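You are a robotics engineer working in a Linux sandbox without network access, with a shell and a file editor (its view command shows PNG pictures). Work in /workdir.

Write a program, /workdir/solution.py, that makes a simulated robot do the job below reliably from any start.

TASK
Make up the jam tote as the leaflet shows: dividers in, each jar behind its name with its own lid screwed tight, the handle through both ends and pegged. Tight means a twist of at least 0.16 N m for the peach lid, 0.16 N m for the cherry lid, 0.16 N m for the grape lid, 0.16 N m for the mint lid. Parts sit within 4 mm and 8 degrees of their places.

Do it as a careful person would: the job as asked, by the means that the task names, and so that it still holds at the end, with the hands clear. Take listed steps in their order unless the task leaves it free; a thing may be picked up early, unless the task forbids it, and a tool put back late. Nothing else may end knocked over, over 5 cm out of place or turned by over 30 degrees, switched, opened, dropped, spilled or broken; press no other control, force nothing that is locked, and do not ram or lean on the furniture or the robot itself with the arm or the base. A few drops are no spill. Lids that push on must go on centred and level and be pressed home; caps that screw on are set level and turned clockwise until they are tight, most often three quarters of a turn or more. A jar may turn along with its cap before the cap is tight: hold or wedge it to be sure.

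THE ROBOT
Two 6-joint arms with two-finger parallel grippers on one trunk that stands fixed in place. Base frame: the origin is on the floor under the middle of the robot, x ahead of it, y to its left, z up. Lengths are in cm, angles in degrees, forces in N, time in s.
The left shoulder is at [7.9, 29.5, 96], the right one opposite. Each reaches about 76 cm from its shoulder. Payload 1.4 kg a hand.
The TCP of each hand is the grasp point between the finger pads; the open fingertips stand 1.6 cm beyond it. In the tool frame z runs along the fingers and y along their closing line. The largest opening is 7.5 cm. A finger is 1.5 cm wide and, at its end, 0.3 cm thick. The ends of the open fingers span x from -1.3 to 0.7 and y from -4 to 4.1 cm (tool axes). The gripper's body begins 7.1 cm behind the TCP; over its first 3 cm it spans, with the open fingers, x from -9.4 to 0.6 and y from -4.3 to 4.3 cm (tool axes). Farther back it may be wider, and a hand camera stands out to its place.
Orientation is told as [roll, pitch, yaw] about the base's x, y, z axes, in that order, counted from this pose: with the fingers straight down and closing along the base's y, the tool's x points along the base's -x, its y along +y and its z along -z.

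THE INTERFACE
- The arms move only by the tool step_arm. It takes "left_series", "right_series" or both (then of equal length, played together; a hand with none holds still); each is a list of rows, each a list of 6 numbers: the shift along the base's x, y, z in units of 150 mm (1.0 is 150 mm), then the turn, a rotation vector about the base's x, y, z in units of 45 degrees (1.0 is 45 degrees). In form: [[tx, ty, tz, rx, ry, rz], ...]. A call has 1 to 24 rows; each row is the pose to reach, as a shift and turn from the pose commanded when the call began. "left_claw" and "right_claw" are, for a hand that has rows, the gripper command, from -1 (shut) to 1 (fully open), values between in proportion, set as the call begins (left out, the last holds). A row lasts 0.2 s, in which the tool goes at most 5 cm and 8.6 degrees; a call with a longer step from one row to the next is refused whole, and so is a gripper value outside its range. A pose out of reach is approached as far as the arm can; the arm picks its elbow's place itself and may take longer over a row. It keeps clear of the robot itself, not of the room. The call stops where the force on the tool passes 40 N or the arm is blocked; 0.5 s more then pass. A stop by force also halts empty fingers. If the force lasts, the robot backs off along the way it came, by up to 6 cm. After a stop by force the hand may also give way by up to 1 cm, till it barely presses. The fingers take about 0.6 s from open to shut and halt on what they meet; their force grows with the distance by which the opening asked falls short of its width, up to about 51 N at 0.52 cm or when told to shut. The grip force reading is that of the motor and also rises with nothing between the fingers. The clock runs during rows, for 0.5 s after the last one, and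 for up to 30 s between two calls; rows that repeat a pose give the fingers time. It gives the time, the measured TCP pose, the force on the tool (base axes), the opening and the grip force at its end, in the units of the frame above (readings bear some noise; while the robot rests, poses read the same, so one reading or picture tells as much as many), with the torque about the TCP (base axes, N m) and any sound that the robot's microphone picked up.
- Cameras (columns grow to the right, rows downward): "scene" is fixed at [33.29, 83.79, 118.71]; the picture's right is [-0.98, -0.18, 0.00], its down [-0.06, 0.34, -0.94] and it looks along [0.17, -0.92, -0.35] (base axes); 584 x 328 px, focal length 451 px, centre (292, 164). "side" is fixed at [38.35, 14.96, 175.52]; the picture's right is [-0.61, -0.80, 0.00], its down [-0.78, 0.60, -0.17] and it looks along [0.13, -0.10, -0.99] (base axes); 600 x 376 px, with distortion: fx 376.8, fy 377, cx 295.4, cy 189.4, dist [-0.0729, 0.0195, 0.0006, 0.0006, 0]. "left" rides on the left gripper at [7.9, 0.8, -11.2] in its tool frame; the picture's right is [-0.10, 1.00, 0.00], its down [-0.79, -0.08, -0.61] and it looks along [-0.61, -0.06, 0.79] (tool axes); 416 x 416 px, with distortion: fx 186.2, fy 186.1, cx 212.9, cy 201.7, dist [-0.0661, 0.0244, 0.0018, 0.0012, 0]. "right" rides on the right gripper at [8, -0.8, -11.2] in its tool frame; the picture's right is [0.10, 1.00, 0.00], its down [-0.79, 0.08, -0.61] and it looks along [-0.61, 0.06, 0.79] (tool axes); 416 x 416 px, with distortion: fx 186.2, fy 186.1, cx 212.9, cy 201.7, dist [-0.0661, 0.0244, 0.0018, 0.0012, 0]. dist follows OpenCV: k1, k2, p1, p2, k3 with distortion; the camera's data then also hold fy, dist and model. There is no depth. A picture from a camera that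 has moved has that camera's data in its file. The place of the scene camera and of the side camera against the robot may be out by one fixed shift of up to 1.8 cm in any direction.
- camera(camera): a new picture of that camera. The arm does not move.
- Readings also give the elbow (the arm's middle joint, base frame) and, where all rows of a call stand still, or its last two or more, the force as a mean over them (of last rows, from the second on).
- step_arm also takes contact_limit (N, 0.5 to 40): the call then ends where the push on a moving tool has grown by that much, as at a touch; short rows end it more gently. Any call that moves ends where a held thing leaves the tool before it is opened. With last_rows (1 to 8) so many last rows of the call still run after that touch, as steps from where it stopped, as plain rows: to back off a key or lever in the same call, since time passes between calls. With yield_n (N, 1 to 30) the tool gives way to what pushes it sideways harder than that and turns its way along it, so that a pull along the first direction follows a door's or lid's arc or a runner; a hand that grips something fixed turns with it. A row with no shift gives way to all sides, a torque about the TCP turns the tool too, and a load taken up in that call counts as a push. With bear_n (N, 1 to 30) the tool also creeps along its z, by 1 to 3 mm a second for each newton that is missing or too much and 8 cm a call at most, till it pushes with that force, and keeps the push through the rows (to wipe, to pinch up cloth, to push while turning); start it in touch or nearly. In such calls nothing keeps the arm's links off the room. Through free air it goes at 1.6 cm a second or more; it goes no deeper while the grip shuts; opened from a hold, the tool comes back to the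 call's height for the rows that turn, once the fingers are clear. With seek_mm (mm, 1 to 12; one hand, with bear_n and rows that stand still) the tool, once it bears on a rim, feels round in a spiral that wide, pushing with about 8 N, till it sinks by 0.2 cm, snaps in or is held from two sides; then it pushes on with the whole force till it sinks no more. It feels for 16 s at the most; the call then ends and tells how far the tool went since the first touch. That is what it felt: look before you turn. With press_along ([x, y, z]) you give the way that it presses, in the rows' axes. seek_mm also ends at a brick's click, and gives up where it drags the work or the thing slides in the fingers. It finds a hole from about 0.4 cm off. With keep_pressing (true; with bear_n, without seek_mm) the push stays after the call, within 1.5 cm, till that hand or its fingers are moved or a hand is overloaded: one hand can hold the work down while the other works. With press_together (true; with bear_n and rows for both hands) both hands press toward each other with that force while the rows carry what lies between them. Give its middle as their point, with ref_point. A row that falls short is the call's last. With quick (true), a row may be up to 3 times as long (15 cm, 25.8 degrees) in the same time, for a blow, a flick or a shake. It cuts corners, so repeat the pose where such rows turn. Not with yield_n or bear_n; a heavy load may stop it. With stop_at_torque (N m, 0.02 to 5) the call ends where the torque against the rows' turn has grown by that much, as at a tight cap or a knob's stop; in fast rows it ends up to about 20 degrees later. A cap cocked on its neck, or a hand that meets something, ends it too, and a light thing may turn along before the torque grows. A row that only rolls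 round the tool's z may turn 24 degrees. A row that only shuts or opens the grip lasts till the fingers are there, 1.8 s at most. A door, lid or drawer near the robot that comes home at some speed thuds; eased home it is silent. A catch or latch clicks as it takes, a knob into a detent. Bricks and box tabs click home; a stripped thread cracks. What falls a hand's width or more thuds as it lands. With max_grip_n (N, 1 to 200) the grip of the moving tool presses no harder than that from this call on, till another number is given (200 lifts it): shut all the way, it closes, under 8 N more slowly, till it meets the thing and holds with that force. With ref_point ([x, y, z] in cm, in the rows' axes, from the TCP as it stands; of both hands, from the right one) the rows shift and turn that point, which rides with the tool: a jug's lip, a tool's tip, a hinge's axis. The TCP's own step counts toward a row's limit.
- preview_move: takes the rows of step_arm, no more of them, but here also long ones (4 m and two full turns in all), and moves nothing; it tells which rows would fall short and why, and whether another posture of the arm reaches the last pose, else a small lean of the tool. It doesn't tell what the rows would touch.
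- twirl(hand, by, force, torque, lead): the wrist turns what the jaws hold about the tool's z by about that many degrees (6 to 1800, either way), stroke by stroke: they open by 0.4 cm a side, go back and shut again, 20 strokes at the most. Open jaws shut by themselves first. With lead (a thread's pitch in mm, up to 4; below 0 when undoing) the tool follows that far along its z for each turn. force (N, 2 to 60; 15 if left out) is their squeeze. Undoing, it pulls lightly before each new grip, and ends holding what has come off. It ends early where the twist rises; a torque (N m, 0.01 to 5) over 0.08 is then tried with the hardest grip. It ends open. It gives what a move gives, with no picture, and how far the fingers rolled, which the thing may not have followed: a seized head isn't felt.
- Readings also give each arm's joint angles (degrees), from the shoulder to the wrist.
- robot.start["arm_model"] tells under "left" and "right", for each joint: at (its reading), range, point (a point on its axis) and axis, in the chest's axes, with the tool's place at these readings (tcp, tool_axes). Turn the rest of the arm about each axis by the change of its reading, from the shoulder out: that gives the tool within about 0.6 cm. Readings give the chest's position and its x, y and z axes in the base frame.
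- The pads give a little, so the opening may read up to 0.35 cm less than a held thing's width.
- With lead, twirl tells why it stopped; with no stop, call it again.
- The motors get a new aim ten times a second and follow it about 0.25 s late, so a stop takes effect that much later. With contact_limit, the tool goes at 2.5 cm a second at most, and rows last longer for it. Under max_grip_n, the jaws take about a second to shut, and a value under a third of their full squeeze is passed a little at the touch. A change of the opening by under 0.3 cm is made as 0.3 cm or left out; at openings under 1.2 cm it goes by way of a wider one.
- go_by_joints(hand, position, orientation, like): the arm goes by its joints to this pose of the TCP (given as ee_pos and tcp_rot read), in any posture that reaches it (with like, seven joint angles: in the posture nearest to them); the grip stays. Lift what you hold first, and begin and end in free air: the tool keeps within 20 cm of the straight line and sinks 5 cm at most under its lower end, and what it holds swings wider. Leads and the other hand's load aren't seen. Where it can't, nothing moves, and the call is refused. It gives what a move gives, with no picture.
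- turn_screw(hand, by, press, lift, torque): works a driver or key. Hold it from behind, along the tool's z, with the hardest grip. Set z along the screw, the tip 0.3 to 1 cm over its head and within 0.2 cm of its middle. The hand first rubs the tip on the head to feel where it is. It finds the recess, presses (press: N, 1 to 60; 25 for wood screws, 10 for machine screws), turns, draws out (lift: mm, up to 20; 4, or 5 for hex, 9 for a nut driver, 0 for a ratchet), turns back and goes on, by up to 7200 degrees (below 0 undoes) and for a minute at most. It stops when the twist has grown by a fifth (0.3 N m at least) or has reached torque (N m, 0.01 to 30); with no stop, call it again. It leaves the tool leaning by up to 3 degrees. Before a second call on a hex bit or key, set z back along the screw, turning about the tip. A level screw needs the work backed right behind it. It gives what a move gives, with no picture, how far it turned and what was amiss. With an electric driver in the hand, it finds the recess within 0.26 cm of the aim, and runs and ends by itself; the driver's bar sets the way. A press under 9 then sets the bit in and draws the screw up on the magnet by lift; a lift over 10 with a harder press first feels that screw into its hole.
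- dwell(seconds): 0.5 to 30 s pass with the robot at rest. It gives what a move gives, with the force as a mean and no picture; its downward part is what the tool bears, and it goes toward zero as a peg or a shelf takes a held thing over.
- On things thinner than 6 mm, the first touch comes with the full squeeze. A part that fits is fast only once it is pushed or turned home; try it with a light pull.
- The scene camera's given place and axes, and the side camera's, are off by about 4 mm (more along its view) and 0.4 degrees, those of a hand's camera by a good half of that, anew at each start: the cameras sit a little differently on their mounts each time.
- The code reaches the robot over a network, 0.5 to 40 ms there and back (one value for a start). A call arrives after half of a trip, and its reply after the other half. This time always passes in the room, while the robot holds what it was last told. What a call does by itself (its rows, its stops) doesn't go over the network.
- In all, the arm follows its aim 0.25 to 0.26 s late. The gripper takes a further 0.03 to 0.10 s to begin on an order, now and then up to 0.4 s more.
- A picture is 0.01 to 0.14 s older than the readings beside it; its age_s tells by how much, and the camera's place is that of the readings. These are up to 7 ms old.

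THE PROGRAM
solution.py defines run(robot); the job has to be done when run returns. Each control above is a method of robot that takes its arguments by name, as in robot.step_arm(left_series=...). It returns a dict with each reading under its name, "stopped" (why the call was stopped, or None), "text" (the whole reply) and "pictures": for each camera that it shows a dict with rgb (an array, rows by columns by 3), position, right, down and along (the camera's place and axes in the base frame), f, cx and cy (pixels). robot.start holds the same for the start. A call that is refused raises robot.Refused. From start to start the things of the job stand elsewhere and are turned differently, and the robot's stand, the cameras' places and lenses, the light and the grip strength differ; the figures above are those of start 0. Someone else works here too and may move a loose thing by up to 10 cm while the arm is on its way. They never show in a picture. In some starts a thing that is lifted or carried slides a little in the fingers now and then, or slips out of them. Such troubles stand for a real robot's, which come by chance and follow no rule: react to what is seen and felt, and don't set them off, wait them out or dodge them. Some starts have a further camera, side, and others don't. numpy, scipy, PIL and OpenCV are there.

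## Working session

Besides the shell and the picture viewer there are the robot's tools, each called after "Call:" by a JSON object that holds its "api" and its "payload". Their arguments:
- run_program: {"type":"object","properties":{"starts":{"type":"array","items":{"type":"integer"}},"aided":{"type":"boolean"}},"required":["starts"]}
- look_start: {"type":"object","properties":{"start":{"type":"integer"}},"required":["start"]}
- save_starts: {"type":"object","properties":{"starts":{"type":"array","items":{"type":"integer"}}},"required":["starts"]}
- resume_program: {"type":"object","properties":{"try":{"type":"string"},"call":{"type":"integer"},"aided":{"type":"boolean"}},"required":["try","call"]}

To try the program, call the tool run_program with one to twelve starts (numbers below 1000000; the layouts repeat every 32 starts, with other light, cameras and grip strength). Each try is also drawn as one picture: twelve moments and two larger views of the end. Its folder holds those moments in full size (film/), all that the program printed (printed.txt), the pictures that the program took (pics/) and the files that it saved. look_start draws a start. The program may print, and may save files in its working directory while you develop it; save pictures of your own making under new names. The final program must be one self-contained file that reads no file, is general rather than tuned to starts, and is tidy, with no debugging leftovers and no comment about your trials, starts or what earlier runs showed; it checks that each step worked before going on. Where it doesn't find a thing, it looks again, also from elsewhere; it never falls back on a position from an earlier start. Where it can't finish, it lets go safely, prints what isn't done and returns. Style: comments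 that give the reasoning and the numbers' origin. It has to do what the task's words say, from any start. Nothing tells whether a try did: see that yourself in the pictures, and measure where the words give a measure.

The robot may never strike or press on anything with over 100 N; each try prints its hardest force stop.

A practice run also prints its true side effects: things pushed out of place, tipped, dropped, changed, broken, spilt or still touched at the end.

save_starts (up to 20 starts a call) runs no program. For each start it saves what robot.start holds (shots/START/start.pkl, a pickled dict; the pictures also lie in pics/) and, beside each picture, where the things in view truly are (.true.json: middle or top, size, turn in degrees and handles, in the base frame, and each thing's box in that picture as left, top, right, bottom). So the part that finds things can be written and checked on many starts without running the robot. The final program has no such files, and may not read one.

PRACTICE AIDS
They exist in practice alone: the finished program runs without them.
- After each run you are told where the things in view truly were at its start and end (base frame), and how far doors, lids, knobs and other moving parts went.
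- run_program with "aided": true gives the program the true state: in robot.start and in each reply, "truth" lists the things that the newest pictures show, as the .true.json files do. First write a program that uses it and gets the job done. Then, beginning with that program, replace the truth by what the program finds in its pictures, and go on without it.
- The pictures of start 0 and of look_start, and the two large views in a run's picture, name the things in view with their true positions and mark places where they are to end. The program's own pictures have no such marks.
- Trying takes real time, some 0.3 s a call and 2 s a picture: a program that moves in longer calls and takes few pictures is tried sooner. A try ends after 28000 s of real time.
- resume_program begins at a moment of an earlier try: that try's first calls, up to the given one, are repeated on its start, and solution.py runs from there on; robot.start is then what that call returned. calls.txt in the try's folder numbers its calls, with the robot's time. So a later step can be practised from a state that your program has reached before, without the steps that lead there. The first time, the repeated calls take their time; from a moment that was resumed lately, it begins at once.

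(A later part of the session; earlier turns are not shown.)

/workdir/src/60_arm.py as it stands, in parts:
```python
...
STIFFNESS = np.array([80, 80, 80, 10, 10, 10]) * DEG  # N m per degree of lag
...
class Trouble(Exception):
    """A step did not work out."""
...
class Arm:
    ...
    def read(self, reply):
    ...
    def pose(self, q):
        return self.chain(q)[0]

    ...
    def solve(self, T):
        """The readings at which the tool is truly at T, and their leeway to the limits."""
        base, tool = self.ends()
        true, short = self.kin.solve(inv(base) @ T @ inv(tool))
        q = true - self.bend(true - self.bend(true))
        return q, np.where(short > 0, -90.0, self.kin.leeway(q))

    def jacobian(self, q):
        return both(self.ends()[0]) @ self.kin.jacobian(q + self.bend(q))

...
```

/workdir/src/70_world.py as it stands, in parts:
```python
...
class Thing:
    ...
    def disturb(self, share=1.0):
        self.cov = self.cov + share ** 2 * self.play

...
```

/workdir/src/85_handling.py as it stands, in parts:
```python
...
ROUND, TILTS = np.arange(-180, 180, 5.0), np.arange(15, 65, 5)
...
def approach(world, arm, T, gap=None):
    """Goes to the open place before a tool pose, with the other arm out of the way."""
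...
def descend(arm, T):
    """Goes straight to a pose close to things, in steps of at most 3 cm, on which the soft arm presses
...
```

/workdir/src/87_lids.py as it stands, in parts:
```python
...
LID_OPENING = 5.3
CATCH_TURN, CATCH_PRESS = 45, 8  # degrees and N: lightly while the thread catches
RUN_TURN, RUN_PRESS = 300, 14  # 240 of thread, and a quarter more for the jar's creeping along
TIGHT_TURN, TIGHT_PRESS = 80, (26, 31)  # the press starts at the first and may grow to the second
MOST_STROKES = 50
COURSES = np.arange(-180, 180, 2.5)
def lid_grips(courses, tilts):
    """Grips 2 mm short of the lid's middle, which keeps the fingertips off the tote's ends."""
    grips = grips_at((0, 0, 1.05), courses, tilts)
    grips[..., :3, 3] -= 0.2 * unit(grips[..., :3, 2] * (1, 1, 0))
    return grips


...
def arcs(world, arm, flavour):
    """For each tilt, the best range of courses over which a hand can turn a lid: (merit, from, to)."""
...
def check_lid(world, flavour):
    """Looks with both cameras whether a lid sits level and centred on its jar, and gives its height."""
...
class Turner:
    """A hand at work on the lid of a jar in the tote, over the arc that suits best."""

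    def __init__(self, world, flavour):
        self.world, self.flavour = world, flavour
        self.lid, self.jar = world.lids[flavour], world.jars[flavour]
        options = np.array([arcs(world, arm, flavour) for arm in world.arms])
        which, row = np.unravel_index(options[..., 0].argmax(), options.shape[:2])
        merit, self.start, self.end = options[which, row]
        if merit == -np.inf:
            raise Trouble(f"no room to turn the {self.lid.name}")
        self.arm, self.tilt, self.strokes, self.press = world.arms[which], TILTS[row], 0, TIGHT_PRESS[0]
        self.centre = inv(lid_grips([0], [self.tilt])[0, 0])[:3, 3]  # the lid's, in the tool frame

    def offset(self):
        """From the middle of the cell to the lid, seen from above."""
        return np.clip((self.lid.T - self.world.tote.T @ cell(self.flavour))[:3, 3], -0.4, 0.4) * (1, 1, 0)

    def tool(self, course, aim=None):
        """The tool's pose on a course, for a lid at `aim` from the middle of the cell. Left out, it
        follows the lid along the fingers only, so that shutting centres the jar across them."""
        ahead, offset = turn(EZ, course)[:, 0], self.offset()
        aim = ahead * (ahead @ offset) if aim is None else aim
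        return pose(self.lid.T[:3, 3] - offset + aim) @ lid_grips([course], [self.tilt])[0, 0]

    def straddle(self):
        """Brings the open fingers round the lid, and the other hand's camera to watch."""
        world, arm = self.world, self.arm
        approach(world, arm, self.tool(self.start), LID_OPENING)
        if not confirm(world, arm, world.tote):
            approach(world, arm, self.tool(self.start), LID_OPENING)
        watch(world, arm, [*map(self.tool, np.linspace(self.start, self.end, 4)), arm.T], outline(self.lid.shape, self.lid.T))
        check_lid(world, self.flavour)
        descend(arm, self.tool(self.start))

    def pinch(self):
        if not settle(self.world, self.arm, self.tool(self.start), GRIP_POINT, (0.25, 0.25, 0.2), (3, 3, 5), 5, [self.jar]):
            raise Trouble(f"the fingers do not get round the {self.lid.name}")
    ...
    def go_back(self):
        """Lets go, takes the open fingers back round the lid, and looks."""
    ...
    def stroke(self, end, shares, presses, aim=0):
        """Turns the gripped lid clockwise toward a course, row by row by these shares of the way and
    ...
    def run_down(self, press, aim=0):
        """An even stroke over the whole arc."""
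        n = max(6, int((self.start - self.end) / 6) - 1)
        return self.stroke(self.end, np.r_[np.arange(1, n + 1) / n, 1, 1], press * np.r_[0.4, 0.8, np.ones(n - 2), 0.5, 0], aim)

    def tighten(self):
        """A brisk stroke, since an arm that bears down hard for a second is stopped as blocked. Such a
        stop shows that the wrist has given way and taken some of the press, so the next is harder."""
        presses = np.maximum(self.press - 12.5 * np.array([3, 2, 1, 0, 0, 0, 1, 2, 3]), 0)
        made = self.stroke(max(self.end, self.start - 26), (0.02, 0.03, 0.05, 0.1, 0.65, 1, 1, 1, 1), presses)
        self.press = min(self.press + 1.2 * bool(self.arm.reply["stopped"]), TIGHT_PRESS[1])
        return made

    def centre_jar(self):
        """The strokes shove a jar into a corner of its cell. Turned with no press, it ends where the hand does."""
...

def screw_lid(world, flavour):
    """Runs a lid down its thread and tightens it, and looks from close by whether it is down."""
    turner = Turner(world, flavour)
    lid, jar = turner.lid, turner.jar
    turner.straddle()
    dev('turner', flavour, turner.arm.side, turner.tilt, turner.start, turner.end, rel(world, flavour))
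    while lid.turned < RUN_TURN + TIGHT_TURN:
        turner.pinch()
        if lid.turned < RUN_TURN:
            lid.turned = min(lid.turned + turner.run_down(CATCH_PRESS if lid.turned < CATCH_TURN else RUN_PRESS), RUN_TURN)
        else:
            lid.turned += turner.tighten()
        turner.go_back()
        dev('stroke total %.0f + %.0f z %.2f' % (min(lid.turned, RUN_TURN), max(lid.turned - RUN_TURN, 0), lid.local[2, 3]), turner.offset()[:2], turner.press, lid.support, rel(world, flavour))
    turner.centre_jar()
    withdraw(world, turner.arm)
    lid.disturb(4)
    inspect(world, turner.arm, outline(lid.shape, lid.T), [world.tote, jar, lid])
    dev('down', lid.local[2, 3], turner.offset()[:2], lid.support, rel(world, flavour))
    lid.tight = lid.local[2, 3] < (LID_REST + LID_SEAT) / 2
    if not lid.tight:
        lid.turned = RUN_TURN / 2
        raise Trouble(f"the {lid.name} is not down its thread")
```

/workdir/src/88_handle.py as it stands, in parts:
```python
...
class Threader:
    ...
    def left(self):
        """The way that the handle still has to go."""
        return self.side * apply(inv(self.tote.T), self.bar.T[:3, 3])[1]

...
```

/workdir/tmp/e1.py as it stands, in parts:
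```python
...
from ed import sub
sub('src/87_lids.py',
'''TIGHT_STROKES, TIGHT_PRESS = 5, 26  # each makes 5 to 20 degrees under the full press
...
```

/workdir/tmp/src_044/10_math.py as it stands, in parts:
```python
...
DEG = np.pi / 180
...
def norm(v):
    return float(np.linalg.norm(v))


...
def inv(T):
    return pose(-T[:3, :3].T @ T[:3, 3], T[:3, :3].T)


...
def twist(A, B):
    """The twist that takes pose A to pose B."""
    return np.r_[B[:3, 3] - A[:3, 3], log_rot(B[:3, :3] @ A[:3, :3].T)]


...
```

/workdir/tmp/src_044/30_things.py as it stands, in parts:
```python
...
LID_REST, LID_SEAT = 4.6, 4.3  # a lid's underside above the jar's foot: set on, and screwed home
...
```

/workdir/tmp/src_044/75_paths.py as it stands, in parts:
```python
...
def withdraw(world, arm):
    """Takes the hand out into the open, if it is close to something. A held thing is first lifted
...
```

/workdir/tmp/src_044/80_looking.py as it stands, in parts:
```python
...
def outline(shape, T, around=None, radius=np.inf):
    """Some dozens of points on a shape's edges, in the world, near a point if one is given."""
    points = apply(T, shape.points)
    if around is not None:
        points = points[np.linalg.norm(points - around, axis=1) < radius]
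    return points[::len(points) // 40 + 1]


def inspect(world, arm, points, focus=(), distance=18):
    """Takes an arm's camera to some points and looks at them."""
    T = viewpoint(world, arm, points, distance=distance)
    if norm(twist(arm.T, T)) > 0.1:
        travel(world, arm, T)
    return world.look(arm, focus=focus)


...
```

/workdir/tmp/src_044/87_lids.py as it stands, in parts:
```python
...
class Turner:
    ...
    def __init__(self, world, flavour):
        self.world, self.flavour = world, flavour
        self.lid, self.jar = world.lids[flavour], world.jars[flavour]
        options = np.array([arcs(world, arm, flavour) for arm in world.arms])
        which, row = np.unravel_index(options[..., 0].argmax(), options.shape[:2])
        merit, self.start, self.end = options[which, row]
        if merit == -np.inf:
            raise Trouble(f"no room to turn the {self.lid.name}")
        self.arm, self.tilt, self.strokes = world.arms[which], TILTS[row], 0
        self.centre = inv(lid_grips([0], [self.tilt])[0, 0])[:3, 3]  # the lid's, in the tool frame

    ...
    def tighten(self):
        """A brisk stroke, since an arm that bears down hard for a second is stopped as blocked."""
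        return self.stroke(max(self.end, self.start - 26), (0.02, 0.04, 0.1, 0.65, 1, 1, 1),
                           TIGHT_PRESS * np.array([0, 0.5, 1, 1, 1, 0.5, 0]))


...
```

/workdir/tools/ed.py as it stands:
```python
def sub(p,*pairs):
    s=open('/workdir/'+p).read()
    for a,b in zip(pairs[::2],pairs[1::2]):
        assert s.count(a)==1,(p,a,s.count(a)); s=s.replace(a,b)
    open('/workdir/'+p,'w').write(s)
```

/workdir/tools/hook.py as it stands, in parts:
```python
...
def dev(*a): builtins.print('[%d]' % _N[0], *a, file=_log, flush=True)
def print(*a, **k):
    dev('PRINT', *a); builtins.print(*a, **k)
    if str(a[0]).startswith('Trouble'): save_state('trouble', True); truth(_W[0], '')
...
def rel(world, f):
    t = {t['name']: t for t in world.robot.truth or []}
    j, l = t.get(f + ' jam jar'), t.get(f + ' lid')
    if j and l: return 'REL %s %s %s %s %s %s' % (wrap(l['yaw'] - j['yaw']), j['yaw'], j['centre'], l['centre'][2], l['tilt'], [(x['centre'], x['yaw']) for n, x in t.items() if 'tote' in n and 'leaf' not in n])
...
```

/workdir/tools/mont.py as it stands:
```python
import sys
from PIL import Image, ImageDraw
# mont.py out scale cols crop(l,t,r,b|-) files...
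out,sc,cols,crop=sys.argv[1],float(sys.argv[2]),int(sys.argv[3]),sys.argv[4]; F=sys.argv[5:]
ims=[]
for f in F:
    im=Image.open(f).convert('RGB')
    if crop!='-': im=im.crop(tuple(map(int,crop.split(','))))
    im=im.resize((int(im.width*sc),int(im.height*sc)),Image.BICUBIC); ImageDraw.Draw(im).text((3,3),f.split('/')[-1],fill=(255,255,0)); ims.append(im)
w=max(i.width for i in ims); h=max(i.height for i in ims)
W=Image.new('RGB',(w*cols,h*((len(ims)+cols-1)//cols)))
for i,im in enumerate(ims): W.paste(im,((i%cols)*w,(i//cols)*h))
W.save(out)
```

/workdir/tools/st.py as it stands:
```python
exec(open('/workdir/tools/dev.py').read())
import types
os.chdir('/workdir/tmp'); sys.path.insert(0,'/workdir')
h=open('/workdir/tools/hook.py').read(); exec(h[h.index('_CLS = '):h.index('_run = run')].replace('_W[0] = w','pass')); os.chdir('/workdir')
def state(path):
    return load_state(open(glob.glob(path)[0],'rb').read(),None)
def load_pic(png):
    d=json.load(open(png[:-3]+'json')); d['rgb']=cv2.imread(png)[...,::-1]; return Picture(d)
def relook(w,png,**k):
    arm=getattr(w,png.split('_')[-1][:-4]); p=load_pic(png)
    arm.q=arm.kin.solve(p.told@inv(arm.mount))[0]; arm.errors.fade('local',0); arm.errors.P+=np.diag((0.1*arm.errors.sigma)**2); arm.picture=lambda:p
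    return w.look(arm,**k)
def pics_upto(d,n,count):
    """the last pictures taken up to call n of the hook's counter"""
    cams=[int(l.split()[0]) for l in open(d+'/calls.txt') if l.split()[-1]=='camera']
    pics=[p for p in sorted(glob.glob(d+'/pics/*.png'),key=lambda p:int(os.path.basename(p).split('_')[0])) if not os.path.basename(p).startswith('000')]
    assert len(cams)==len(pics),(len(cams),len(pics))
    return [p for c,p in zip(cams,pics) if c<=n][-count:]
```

```bash
cd /workdir; cat > tmp/t3.py <<'EOF'
exec(open('/workdir/tools/st.py').read())
for s,f in ((128,'mint'),(141,'mint'),(142,'mint'),(132,'mint'),(136,'mint'),(128,'grape'),(139,'grape'),(128,'cherry'),(142,'cherry')):
    w=state('runs/044_start%d/state_*set-the-%s*'%(s,f)); print(s,f,'y0 %.0f'%-(w.left.base[1,3]))
    for a in w.arms:
        o=[]
        for t,(m,hi,lo) in zip(TILTS,arcs(w,a,f)):
            if m>-np.inf:
                T=pose(w.lids[f].T[:3,3])@lid_grips([hi],[t])[0,0]; q=a.solve(T)[0]
                c=inv(lid_grips([0],[t])[0,0])[:3,3]; wr=np.r_[0,0,-26,np.cross(T[:3,:3]@c,(0,0,-26))/100]*[0.01,0.01,0.01,1,1,1]/DEG
                lead=a.jacobian(q).T@wr*(1/STIFFNESS+a.errors['sag'])
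                o.append('%d:%.0f>%.0f m%.1f L%.0f'%(t,hi,lo,m,norm(twist(a.pose(q),a.pose(q+lead))[:3])))
        print('   ',a.side[0],*o,sep=' | ')
EOF
OMP_NUM_THREADS=1 python3 tmp/t3.py
```

```text
128 mint y0 7
    | l | 35:-65>-72 m1.0 L19 | 40:-58>-72 m2.3 L21 | 45:-48>-75 m2.9 L23 | 50:-48>-72 m2.7 L25 | 55:-48>-70 m2.7 L26 | 60:-50>-68 m2.5 L27
    | r | 40:90>80 m1.3 L16 | 45:92>80 m1.5 L17 | 50:92>82 m1.5 L17 | 55:95>82 m1.7 L17 | 60:95>82 m1.9 L18
141 mint y0 6
    | l | 35:-68>-78 m1.3 L19 | 40:-58>-75 m2.5 L21 | 45:-48>-75 m2.9 L23 | 50:-48>-72 m2.8 L24 | 55:-48>-70 m2.7 L26 | 60:-50>-68 m2.4 L26
    | r | 45:88>80 m0.9 L18 | 50:90>82 m1.1 L18 | 55:90>82 m1.4 L19 | 60:92>82 m1.6 L19
142 mint y0 -0
    | l | 40:-58>-70 m1.8 L22 | 45:-50>-72 m2.7 L24 | 50:-50>-70 m2.7 L26 | 55:-50>-70 m2.7 L27 | 60:-48>-68 m2.4 L28
    | r | 40:90>80 m1.0 L16 | 45:90>80 m1.3 L16 | 50:90>82 m1.2 L17 | 55:92>82 m1.4 L17 | 60:92>82 m1.6 L18
132 mint y0 -2
    | l | 45:-50>-65 m2.0 L25 | 50:-50>-68 m2.4 L27 | 55:-50>-70 m2.6 L28 | 60:-50>-68 m2.4 L30
    | r | 40:92>80 m1.5 L14 | 45:92>80 m1.6 L14 | 50:92>80 m1.7 L15 | 55:92>82 m1.6 L15 | 60:92>82 m1.7 L16
136 mint y0 -6
    | l | 45:-50>-62 m1.7 L25 | 50:-50>-68 m2.4 L27 | 55:-50>-70 m2.6 L28 | 60:-50>-68 m2.4 L30
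    | r | 40:90>80 m1.1 L14 | 45:90>80 m1.3 L15 | 50:90>80 m1.4 L15 | 55:90>82 m1.3 L16 | 60:90>82 m1.5 L16
128 grape y0 7
    | l | 25:-25>-58 m2.7 L17 | 30:-28>-65 m3.3 L18 | 35:-25>-70 m3.5 L20 | 40:-25>-72 m3.6 L21 | 45:-22>-75 m3.6 L23 | 50:-25>-75 m3.6 L24 | 55:-22>-72 m3.5 L26 | 60:-22>-72 m3.4 L27
    | r | 30:60>40 m2.0 L18 | 35:70>40 m2.6 L19
139 grape y0 -4
    | l | 35:-25>-60 m2.7 L21 | 40:-25>-68 m3.3 L22 | 45:-25>-72 m3.5 L24 | 50:-28>-72 m3.6 L25 | 55:-22>-72 m3.5 L26 | 60:-22>-72 m3.5 L28
    | r | 20:40>32 m0.9 L15 | 25:68>35 m2.9 L15 | 30:78>35 m3.2 L15 | 35:85>35 m3.3 L16 | 40:-22>-38 m2.2 L18 | 45:-22>-40 m2.3 L18 | 50:-22>-40 m2.4 L19 | 55:-22>-42 m2.5 L20 | 60:-22>-40 m2.4 L20
128 cherry y0 7
    | l | 20:-32>-60 m2.5 L14 | 25:-32>-75 m3.2 L16 | 30:-35>-80 m3.3 L17 | 35:-35>-88 m3.3 L19 | 40:-82>-92 m1.2 L16
    | r | 35:48>38 m1.2 L21 | 40:68>38 m2.8 L22 | 45:72>45 m2.9 L22 | 50:75>45 m2.9 L23 | 55:75>50 m2.5 L24 | 60:72>58 m2.0 L25
142 cherry y0 -0
    | l | 25:-38>-65 m2.6 L16 | 30:-38>-75 m3.0 L18 | 35:-38>-82 m3.1 L19 | 40:-82>-90 m1.0 L17
    | r | 35:58>35 m2.4 L20 | 40:68>35 m3.0 L21 | 45:72>40 m3.1 L22 | 50:75>42 m3.1 L22 | 55:75>55 m2.5 L23 | 60:72>60 m2.0 L24
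```

```bash
cd /workdir; cat > tmp/e3.py <<'EOF'
import sys; sys.path.insert(0,'tools')
from ed import sub
sub('src/87_lids.py',
'''TIGHT_TURN, TIGHT_PRESS = 80, (26, 31)  # the press starts at the first and may grow to the second
''','''TIGHT_TURN, TIGHT_PRESS = 65, 26  # 30 from home to the thread's end, and as much for the play of the strokes
''',
'''    def __init__(self, world, flavour):
        self.world, self.flavour = world, flavour
        self.lid, self.jar = world.lids[flavour], world.jars[flavour]
        options = np.array([arcs(world, arm, flavour) for arm in world.arms])
        which, row = np.unravel_index(options[..., 0].argmax(), options.shape[:2])
''','''    def __init__(self, world, flavour, hard):
        self.world, self.flavour = world, flavour
        self.lid, self.jar = world.lids[flavour], world.jars[flavour]
        options = np.array([arcs(world, arm, flavour) for arm in world.arms])
        # Turning clockwise, the left arm's friction adds to the press, and it is soon stopped as blocked.
        options[0, :, 0] -= 9 if hard else 0.2
        which, row = np.unravel_index(options[..., 0].argmax(), options.shape[:2])
''',
'''        self.arm, self.tilt, self.strokes, self.press = world.arms[which], TILTS[row], 0, TIGHT_PRESS[0]
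''','''        self.arm, self.tilt, self.strokes = world.arms[which], TILTS[row], 0
''',
'''        """A brisk stroke, since an arm that bears down hard for a second is stopped as blocked. Such a
        stop shows that the wrist has given way and taken some of the press, so the next is harder."""
        presses = np.maximum(self.press - 12.5 * np.array([3, 2, 1, 0, 0, 0, 1, 2, 3]), 0)
        made = self.stroke(max(self.end, self.start - 26), (0.02, 0.03, 0.05, 0.1, 0.65, 1, 1, 1, 1), presses)
        self.press = min(self.press + 1.2 * bool(self.arm.reply["stopped"]), TIGHT_PRESS[1])
        return made
''','''        """A brisk stroke, since an arm that bears down hard for a second is stopped as blocked."""
        return self.stroke(max(self.end, self.start - 26), (0.02, 0.04, 0.1, 0.65, 1, 1, 1),
                           TIGHT_PRESS * np.array([0, 0.5, 1, 1, 1, 0.5, 0]))
''')
s=open('src/87_lids.py').read()
i=s.index('def screw_lid(')
s=s[:i]+'''def screw_lid(world, flavour):
    """Runs a lid down its thread and tightens it, and looks from close by whether it is down."""
    lid, turner = world.lids[flavour], None
    if lid.turned < RUN_TURN:
        turner = Turner(world, flavour, hard=False)
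        turner.straddle()
    while lid.turned < RUN_TURN:
        turner.pinch()
        lid.turned = min(lid.turned + turner.run_down(CATCH_PRESS if lid.turned < CATCH_TURN else RUN_PRESS), RUN_TURN)
        turner.go_back()
        dev('stroke total %.0f + 0 z %.2f' % (lid.turned, lid.local[2, 3]), turner.offset()[:2], lid.support, rel(world, flavour))
    stronger = Turner(world, flavour, hard=True)
    if turner is None or turner.arm is not stronger.arm:
        turner = stronger
        turner.straddle()
    while lid.turned < RUN_TURN + TIGHT_TURN:
        turner.pinch()
        lid.turned += turner.tighten()
        turner.go_back()
        dev('stroke total 300 + %.0f z %.2f' % (lid.turned - RUN_TURN, lid.local[2, 3]), turner.offset()[:2], lid.support, rel(world, flavour))
    turner.centre_jar()
    withdraw(world, turner.arm)
    lid.disturb(4)
    inspect(world, turner.arm, outline(lid.shape, lid.T), [world.tote, turner.jar, lid])
    dev('down', lid.local[2, 3], turner.offset()[:2], lid.support, rel(world, flavour))
    lid.tight = lid.local[2, 3] < (LID_REST + LID_SEAT) / 2
    if not lid.tight:
        lid.turned = RUN_TURN / 2
        raise Trouble(f"the {lid.name} is not down its thread")
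'''
s=s.replace('''        descend(arm, self.tool(self.start))
''','''        descend(arm, self.tool(self.start))
        check_lid(world, self.flavour)
        dev('turner', self.flavour, arm.side, self.tilt, self.start, self.end, rel(world, self.flavour))
''')
s=s.replace('''        world, arm = self.world, self.arm
        approach(world, arm, self.tool(self.start), LID_OPENING)
''','''        world, arm = self.world, self.arm
        withdraw(world, arm.other)
        approach(world, arm, self.tool(self.start), LID_OPENING)
''')
open('src/87_lids.py','w').write(s)
EOF
python3 tmp/e3.py; d=runs/045_start9; n=$(grep -n "STATE put-the-handle" $d/dev.txt | cut -d: -f1); tail -n +$n $d/dev.txt | grep -v "STATE" | sed 's/TRUTH.*handle bar/TRUTH bar/; s/peach lid.*wooden tote/ tote/; s/prep board.*//' | cut -c1-200 | grep -n "" | sed -n '1,200p' | awk '/pick calls/{f=1} f' | head -42
```

```text
52:[148] pick calls 11 1.0s left peg gap 1.15
53:[149] travel calls 1 0.1s left at [-0.09 12.78 18.87] course -75 tilt 51 q [-13. -48.  52.  55.  44.  47.] err [-0.05 -0.06  0.08]
54:[150] look True 0.3s l 0.85/854 [ 0.02  0.04 -0.05] | tote 0.90/242 [-0.    0.04 -0.   -0.01 -0.08  0.  ] | handle 0.79/68 [-0.03  0.04 -0.   -0.01 -0.12  0.07] | peg 0.57/32 [ 0.05 -0.01  0.2   0.24 
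55:[152] travel calls 2 0.0s right at [-4.86  4.25 14.79] course -61 tilt 21 q [ 32. -39.  37.  76.  12.  95.] err [-0.17 -0.14 -0.06]
56:[156] look True 0.7s l 0.86/829 [-0.04 -0.04 -0.02] r 0.79/1432 [-0.05  0.02  0.01] | tote 0.75/823 [ 0.01  0.01 -0.    0.   -0.02 -0.02] | handle 0.94/213 [ 0.01  0.02  0.    0.03 -0.04 -0.  ] | peg 
57:[158] settle calls 2 0.0s (True, array([ 0.02,  0.02, -0.06,  0.51, -0.22, -1.99]))
58:[160] look True 0.7s l 0.87/785 [0.01 0.02 0.01] r 0.79/1382 [ 0.   -0.04 -0.01] | tote 0.74/764 [ 0.    0.01  0.   -0.   -0.01 -0.  ] | handle 0.94/218 [-0.    0.01  0.    0.02  0.    0.01] | peg 0.7
59:[160] settle calls 0 0.0s (True, array([ 0.  ,  0.01, -0.06,  0.13,  0.03, -1.98]))
60:[161] dipped [-0.15  0.01 -0.13  0.12  1.16  1.97] 0.75
61:[161] set_in calls 9 1.4s 
62:[162] press_home calls 1 0.0s (np.True_, array([-0.08, -0.12,  0.05,  0.16,  0.01, -0.17]))
63:[164] look True 0.6s l 0.86/755 [0.05 0.03 0.08] r 0.78/1309 [ 0.01  0.   -0.01] | tote 0.74/776 [-0.01 -0.01  0.   -0.02 -0.01 -0.  ] | handle 0.92/186 [-0.01  0.03  0.    0.    0.1   0.05] | peg 0.7
64:[164] sits [-0.01 -0.13  0.12]
65:[168] look True 1.7s l 0.77/798 [-0.04 -0.02 -0.07] r 0.64/1422 [ 0.01 -0.    0.  ] | tote 0.68/798 [-0.03 -0.11 -0.    0.01  0.02 -0.21] | peg 0.19/42 [ 0.02 -0.1   0.16  0.04  0.19 -0.22]
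66:[169] look True 0.5s l 0.73/789 [ 0.05 -0.04  0.09] | peg 0.32/26 [-0.02  0.03  0.02  0.17 -0.41 -0.12]
67:[171] look True 1.6s l 0.78/797 [0.02 0.01 0.03] r 0.68/1416 [ 0.    0.01 -0.02] | tote 0.71/784 [0.02 0.01 0.   0.   0.03 0.08] | peg 0.15/55 [ 0.04  0.03  0.07  0.15 -0.67  0.17]
68:[172] look True 0.5s l 0.75/793 [ 0.02 -0.01  0.03] | peg 0.29/29 [-0.01  0.01 -0.    0.03 -0.18 -0.03]
69:[172] verify peg [-0.01 -0.    0.4 ] 0.5150545321058194 (0.28635089825698967, 29)
70:[172] PRINT Trouble (peg the handle's left end): the peg does not show in its place
71:[172] TRUTH bar [56.0, 6.2, 85.6] yaw -96.0 tilt 10; handle peg [48.7, -7.1, 75.4] yaw -91.0 tilt 90; handle peg [57.3, 18.1, 84.0] yaw 93.0 tilt 10;  tote [56.0, -4.1, 81.1] yaw -90.0 tilt 0; 
72:[173] travel calls 1 0.0s right at [-5.23 -4.52 11.85] course -12 tilt 40 q [ 33. -47.  61.  54.  33.  36.] err [0.02 0.04 0.26]
73:[174] look True 0.3s r 0.75/1914 [ 0.01 -0.03 -0.  ] | tote 0.79/1059 [ 0.05 -0.08  0.01  0.01 -0.16 -0.07]
74:[174] recover calls 2 0.6s 
75:[175] travel calls 1 0.0s right at [-21.4 -27.2  26.2] course 10 tilt 15 q [ -3. -88.  81.  85.  -3. -11.] err [-0.01 -0.01 -0.08]
76:[176] travel calls 1 0.1s left at [-9.11 10.55  7.8 ] course -81 tilt 21 q [-32. -54.  79.  43.   6.  47.] err [ 0.2  -0.24  0.26]
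77:[177] look True 0.2s l 0.77/1020 [-0.1   0.01  0.02]
78:[178] travel calls 1 0.0s left at [-21.4  36.8  26.2] course -10 tilt 15 q [  6. -91.  84.  81.   4.  14.] err [-0.12 -0.02 -0.03]
79:[179] travel calls 1 0.0s right at [-9.33 -4.86  7.82] course -3 tilt 39 q [ 37. -48.  73.  48.  35.  29.] err [0.03 0.03 0.01]
80:[180] look True 0.2s r 0.81/1638 [ 0.04 -0.03  0.  ]
81:[181] travel calls 1 0.0s right at [-21.4 -27.2  26.2] course 10 tilt 15 q [ -2. -88.  81.  85.  -3. -11.] err [-0.06 -0.   -0.05]
82:[182] travel calls 1 0.0s left at [-7.27 11.69 10.38] course -46 tilt 27 q [-25. -54.  74.  44.  11.  15.] err [ 0.12 -0.01 -0.04]
83:[183] look True 0.2s l 0.81/1165 [0.03 0.05 0.04]
84:[185] travel calls 1 0.1s left at [-7.9  -2.69  7.06] course -30 tilt 46 q [-43. -48.  80.  11.  -7. -13.] err [ 0.08 -0.12  0.17]
85:[186] look True 0.7s l 0.79/1497 [ 0.01 -0.03  0.  ] | peg 0.24/29 [-0.06 -0.1   0.    0.    0.   -0.  ]
86:[187] travel calls 1 0.1s left at [-21.4  36.8  26.2] course -10 tilt 15 q [  6. -91.  83.  81.   5.  14.] err [-0.27 -0.02 -0.39]
87:[188] travel calls 1 0.0s right at [-8.34  3.27  6.78] course -13 tilt 48 q [ 44. -43.  70.  38.  41.  46.] err [-0.01 -0.08 -0.09]
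88:[189] look True 0.2s r 0.77/1348 [ 0.03 -0.01  0.  ]
89:[190] travel calls 1 0.0s right at [-9.04 -7.99  8.85] course -3 tilt 36 q [ 28. -60.  91.  30.  20.  27.] err [ 0.01 -0.05  0.12]
90:[191] look True 0.2s r 0.83/1624 [ 0.01 -0.03  0.03]
91:[192] travel calls 1 0.0s right at [-21.4 -27.2  26.2] course 10 tilt 15 q [ -2. -88.  81.  85.  -3. -11.] err [ 0.02 -0.03  0.01]
92:[193] travel calls 1 0.0s left at [-5.12 19.87  8.76] course 17 tilt 9 q [-16. -41.  54.  68.  -3. -34.] err [-0.05 -0.07  0.03]
93:[194] look True 0.2s l 0.78/1241 [ 0.01  0.01 -0.06]
```

```bash
cd /workdir; d=runs/045_start9; awk -F'[][]' '$2>=160 && $2<=169' $d/moves.txt | cut -c1-260; sed -n '162,170p' $d/calls.txt; python3 tools/mont.py tmp/m.jpg 0.7 1 - $d/look0164.jpg $d/look0168.jpg
```

```text
[161] l q [-13.1 -48.5  65.3  38.7  44.5  43.1] asked [0.   1.25 0.   0.   0.   0.  ] first [0.   1.25 0.   0.   0.   0.  ] miss [-0.    0.13  0.36 -0.52  0.06 -0.02] j 010000 xyz miss [-0.01 -0.01 -0.23] F [-0.6 -0.2  1.3]
[162] l q [-13.1 -48.1  64.1  40.2  45.4  45.8] asked [ 0.16  0.49 -1.06  1.26  1.    2.64] first [ 0.1   0.3  -0.66  0.78  0.64  1.67] miss [-0.19 -0.05 -0.14  0.3  -0.14  0.09] j - xyz miss [-0.08 -0.12  0.05] F [-3.1  0.2  0.1]
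[166] l q [-12.9 -50.1  59.5  46.7  45.6  45.8] asked [ 0.02 -1.82 -5.06  6.88  0.01  0.03] first [ 0.   -0.46 -0.94  1.4   0.    0.01] miss [ 0.1  -0.19  0.44 -0.31  0.01  0.01] j - xyz miss [-0.03  0.1  -0.04] F [-0.5  0.3 -1.5]
162 325.5 s step_arm
163 325.5 s camera
164 325.6 s camera
165 327.7 s step_arm
166 329.9 s step_arm
167 330.0 s camera
168 330.0 s camera
169 331.9 s camera
170 332.4 s camera
```

View /workdir/tmp/m.jpg

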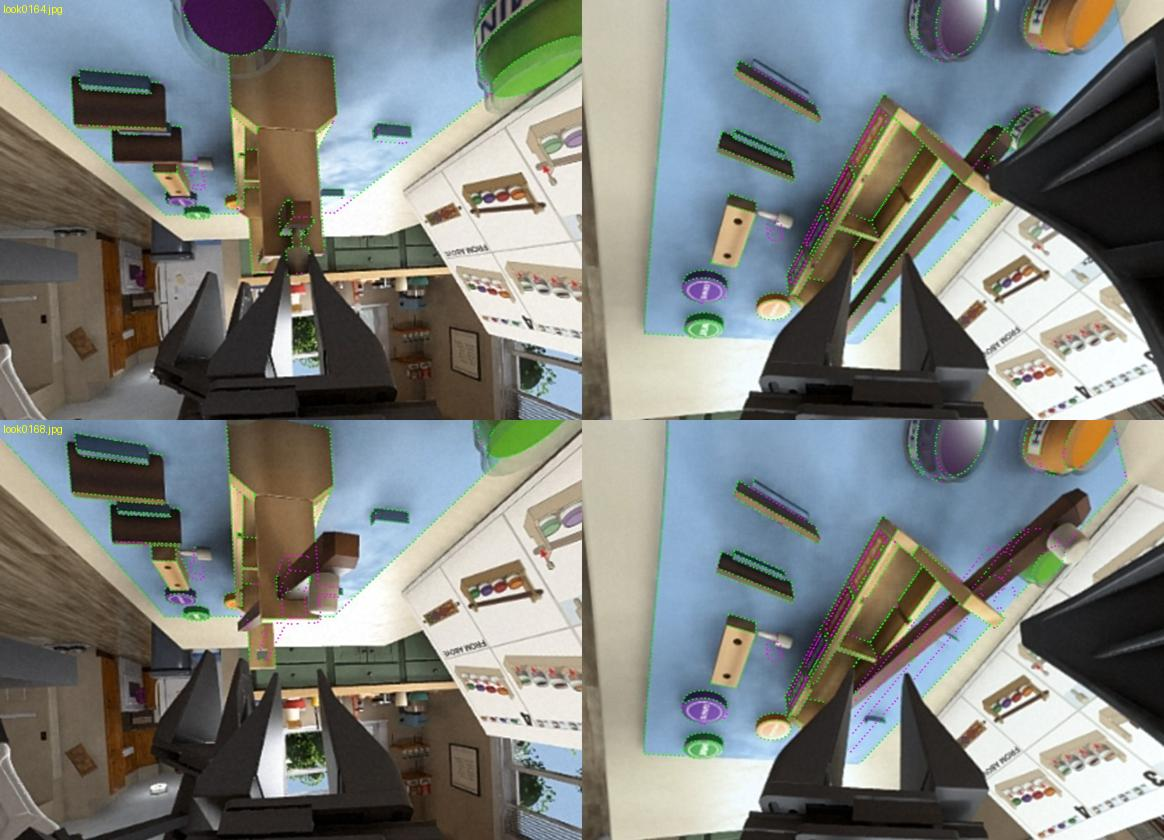

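```bash
cd /workdir && wc -l src/*.py
```

```text
   107 src/10_math.py
   140 src/20_shapes.py
   122 src/30_things.py
   284 src/40_vision.py
   105 src/50_kinematics.py
   279 src/60_arm.py
   282 src/70_world.py
   167 src/75_paths.py
   138 src/80_looking.py
   398 src/85_handling.py
   198 src/87_lids.py
   191 src/88_handle.py
   156 src/90_job.py
  2567 total
```

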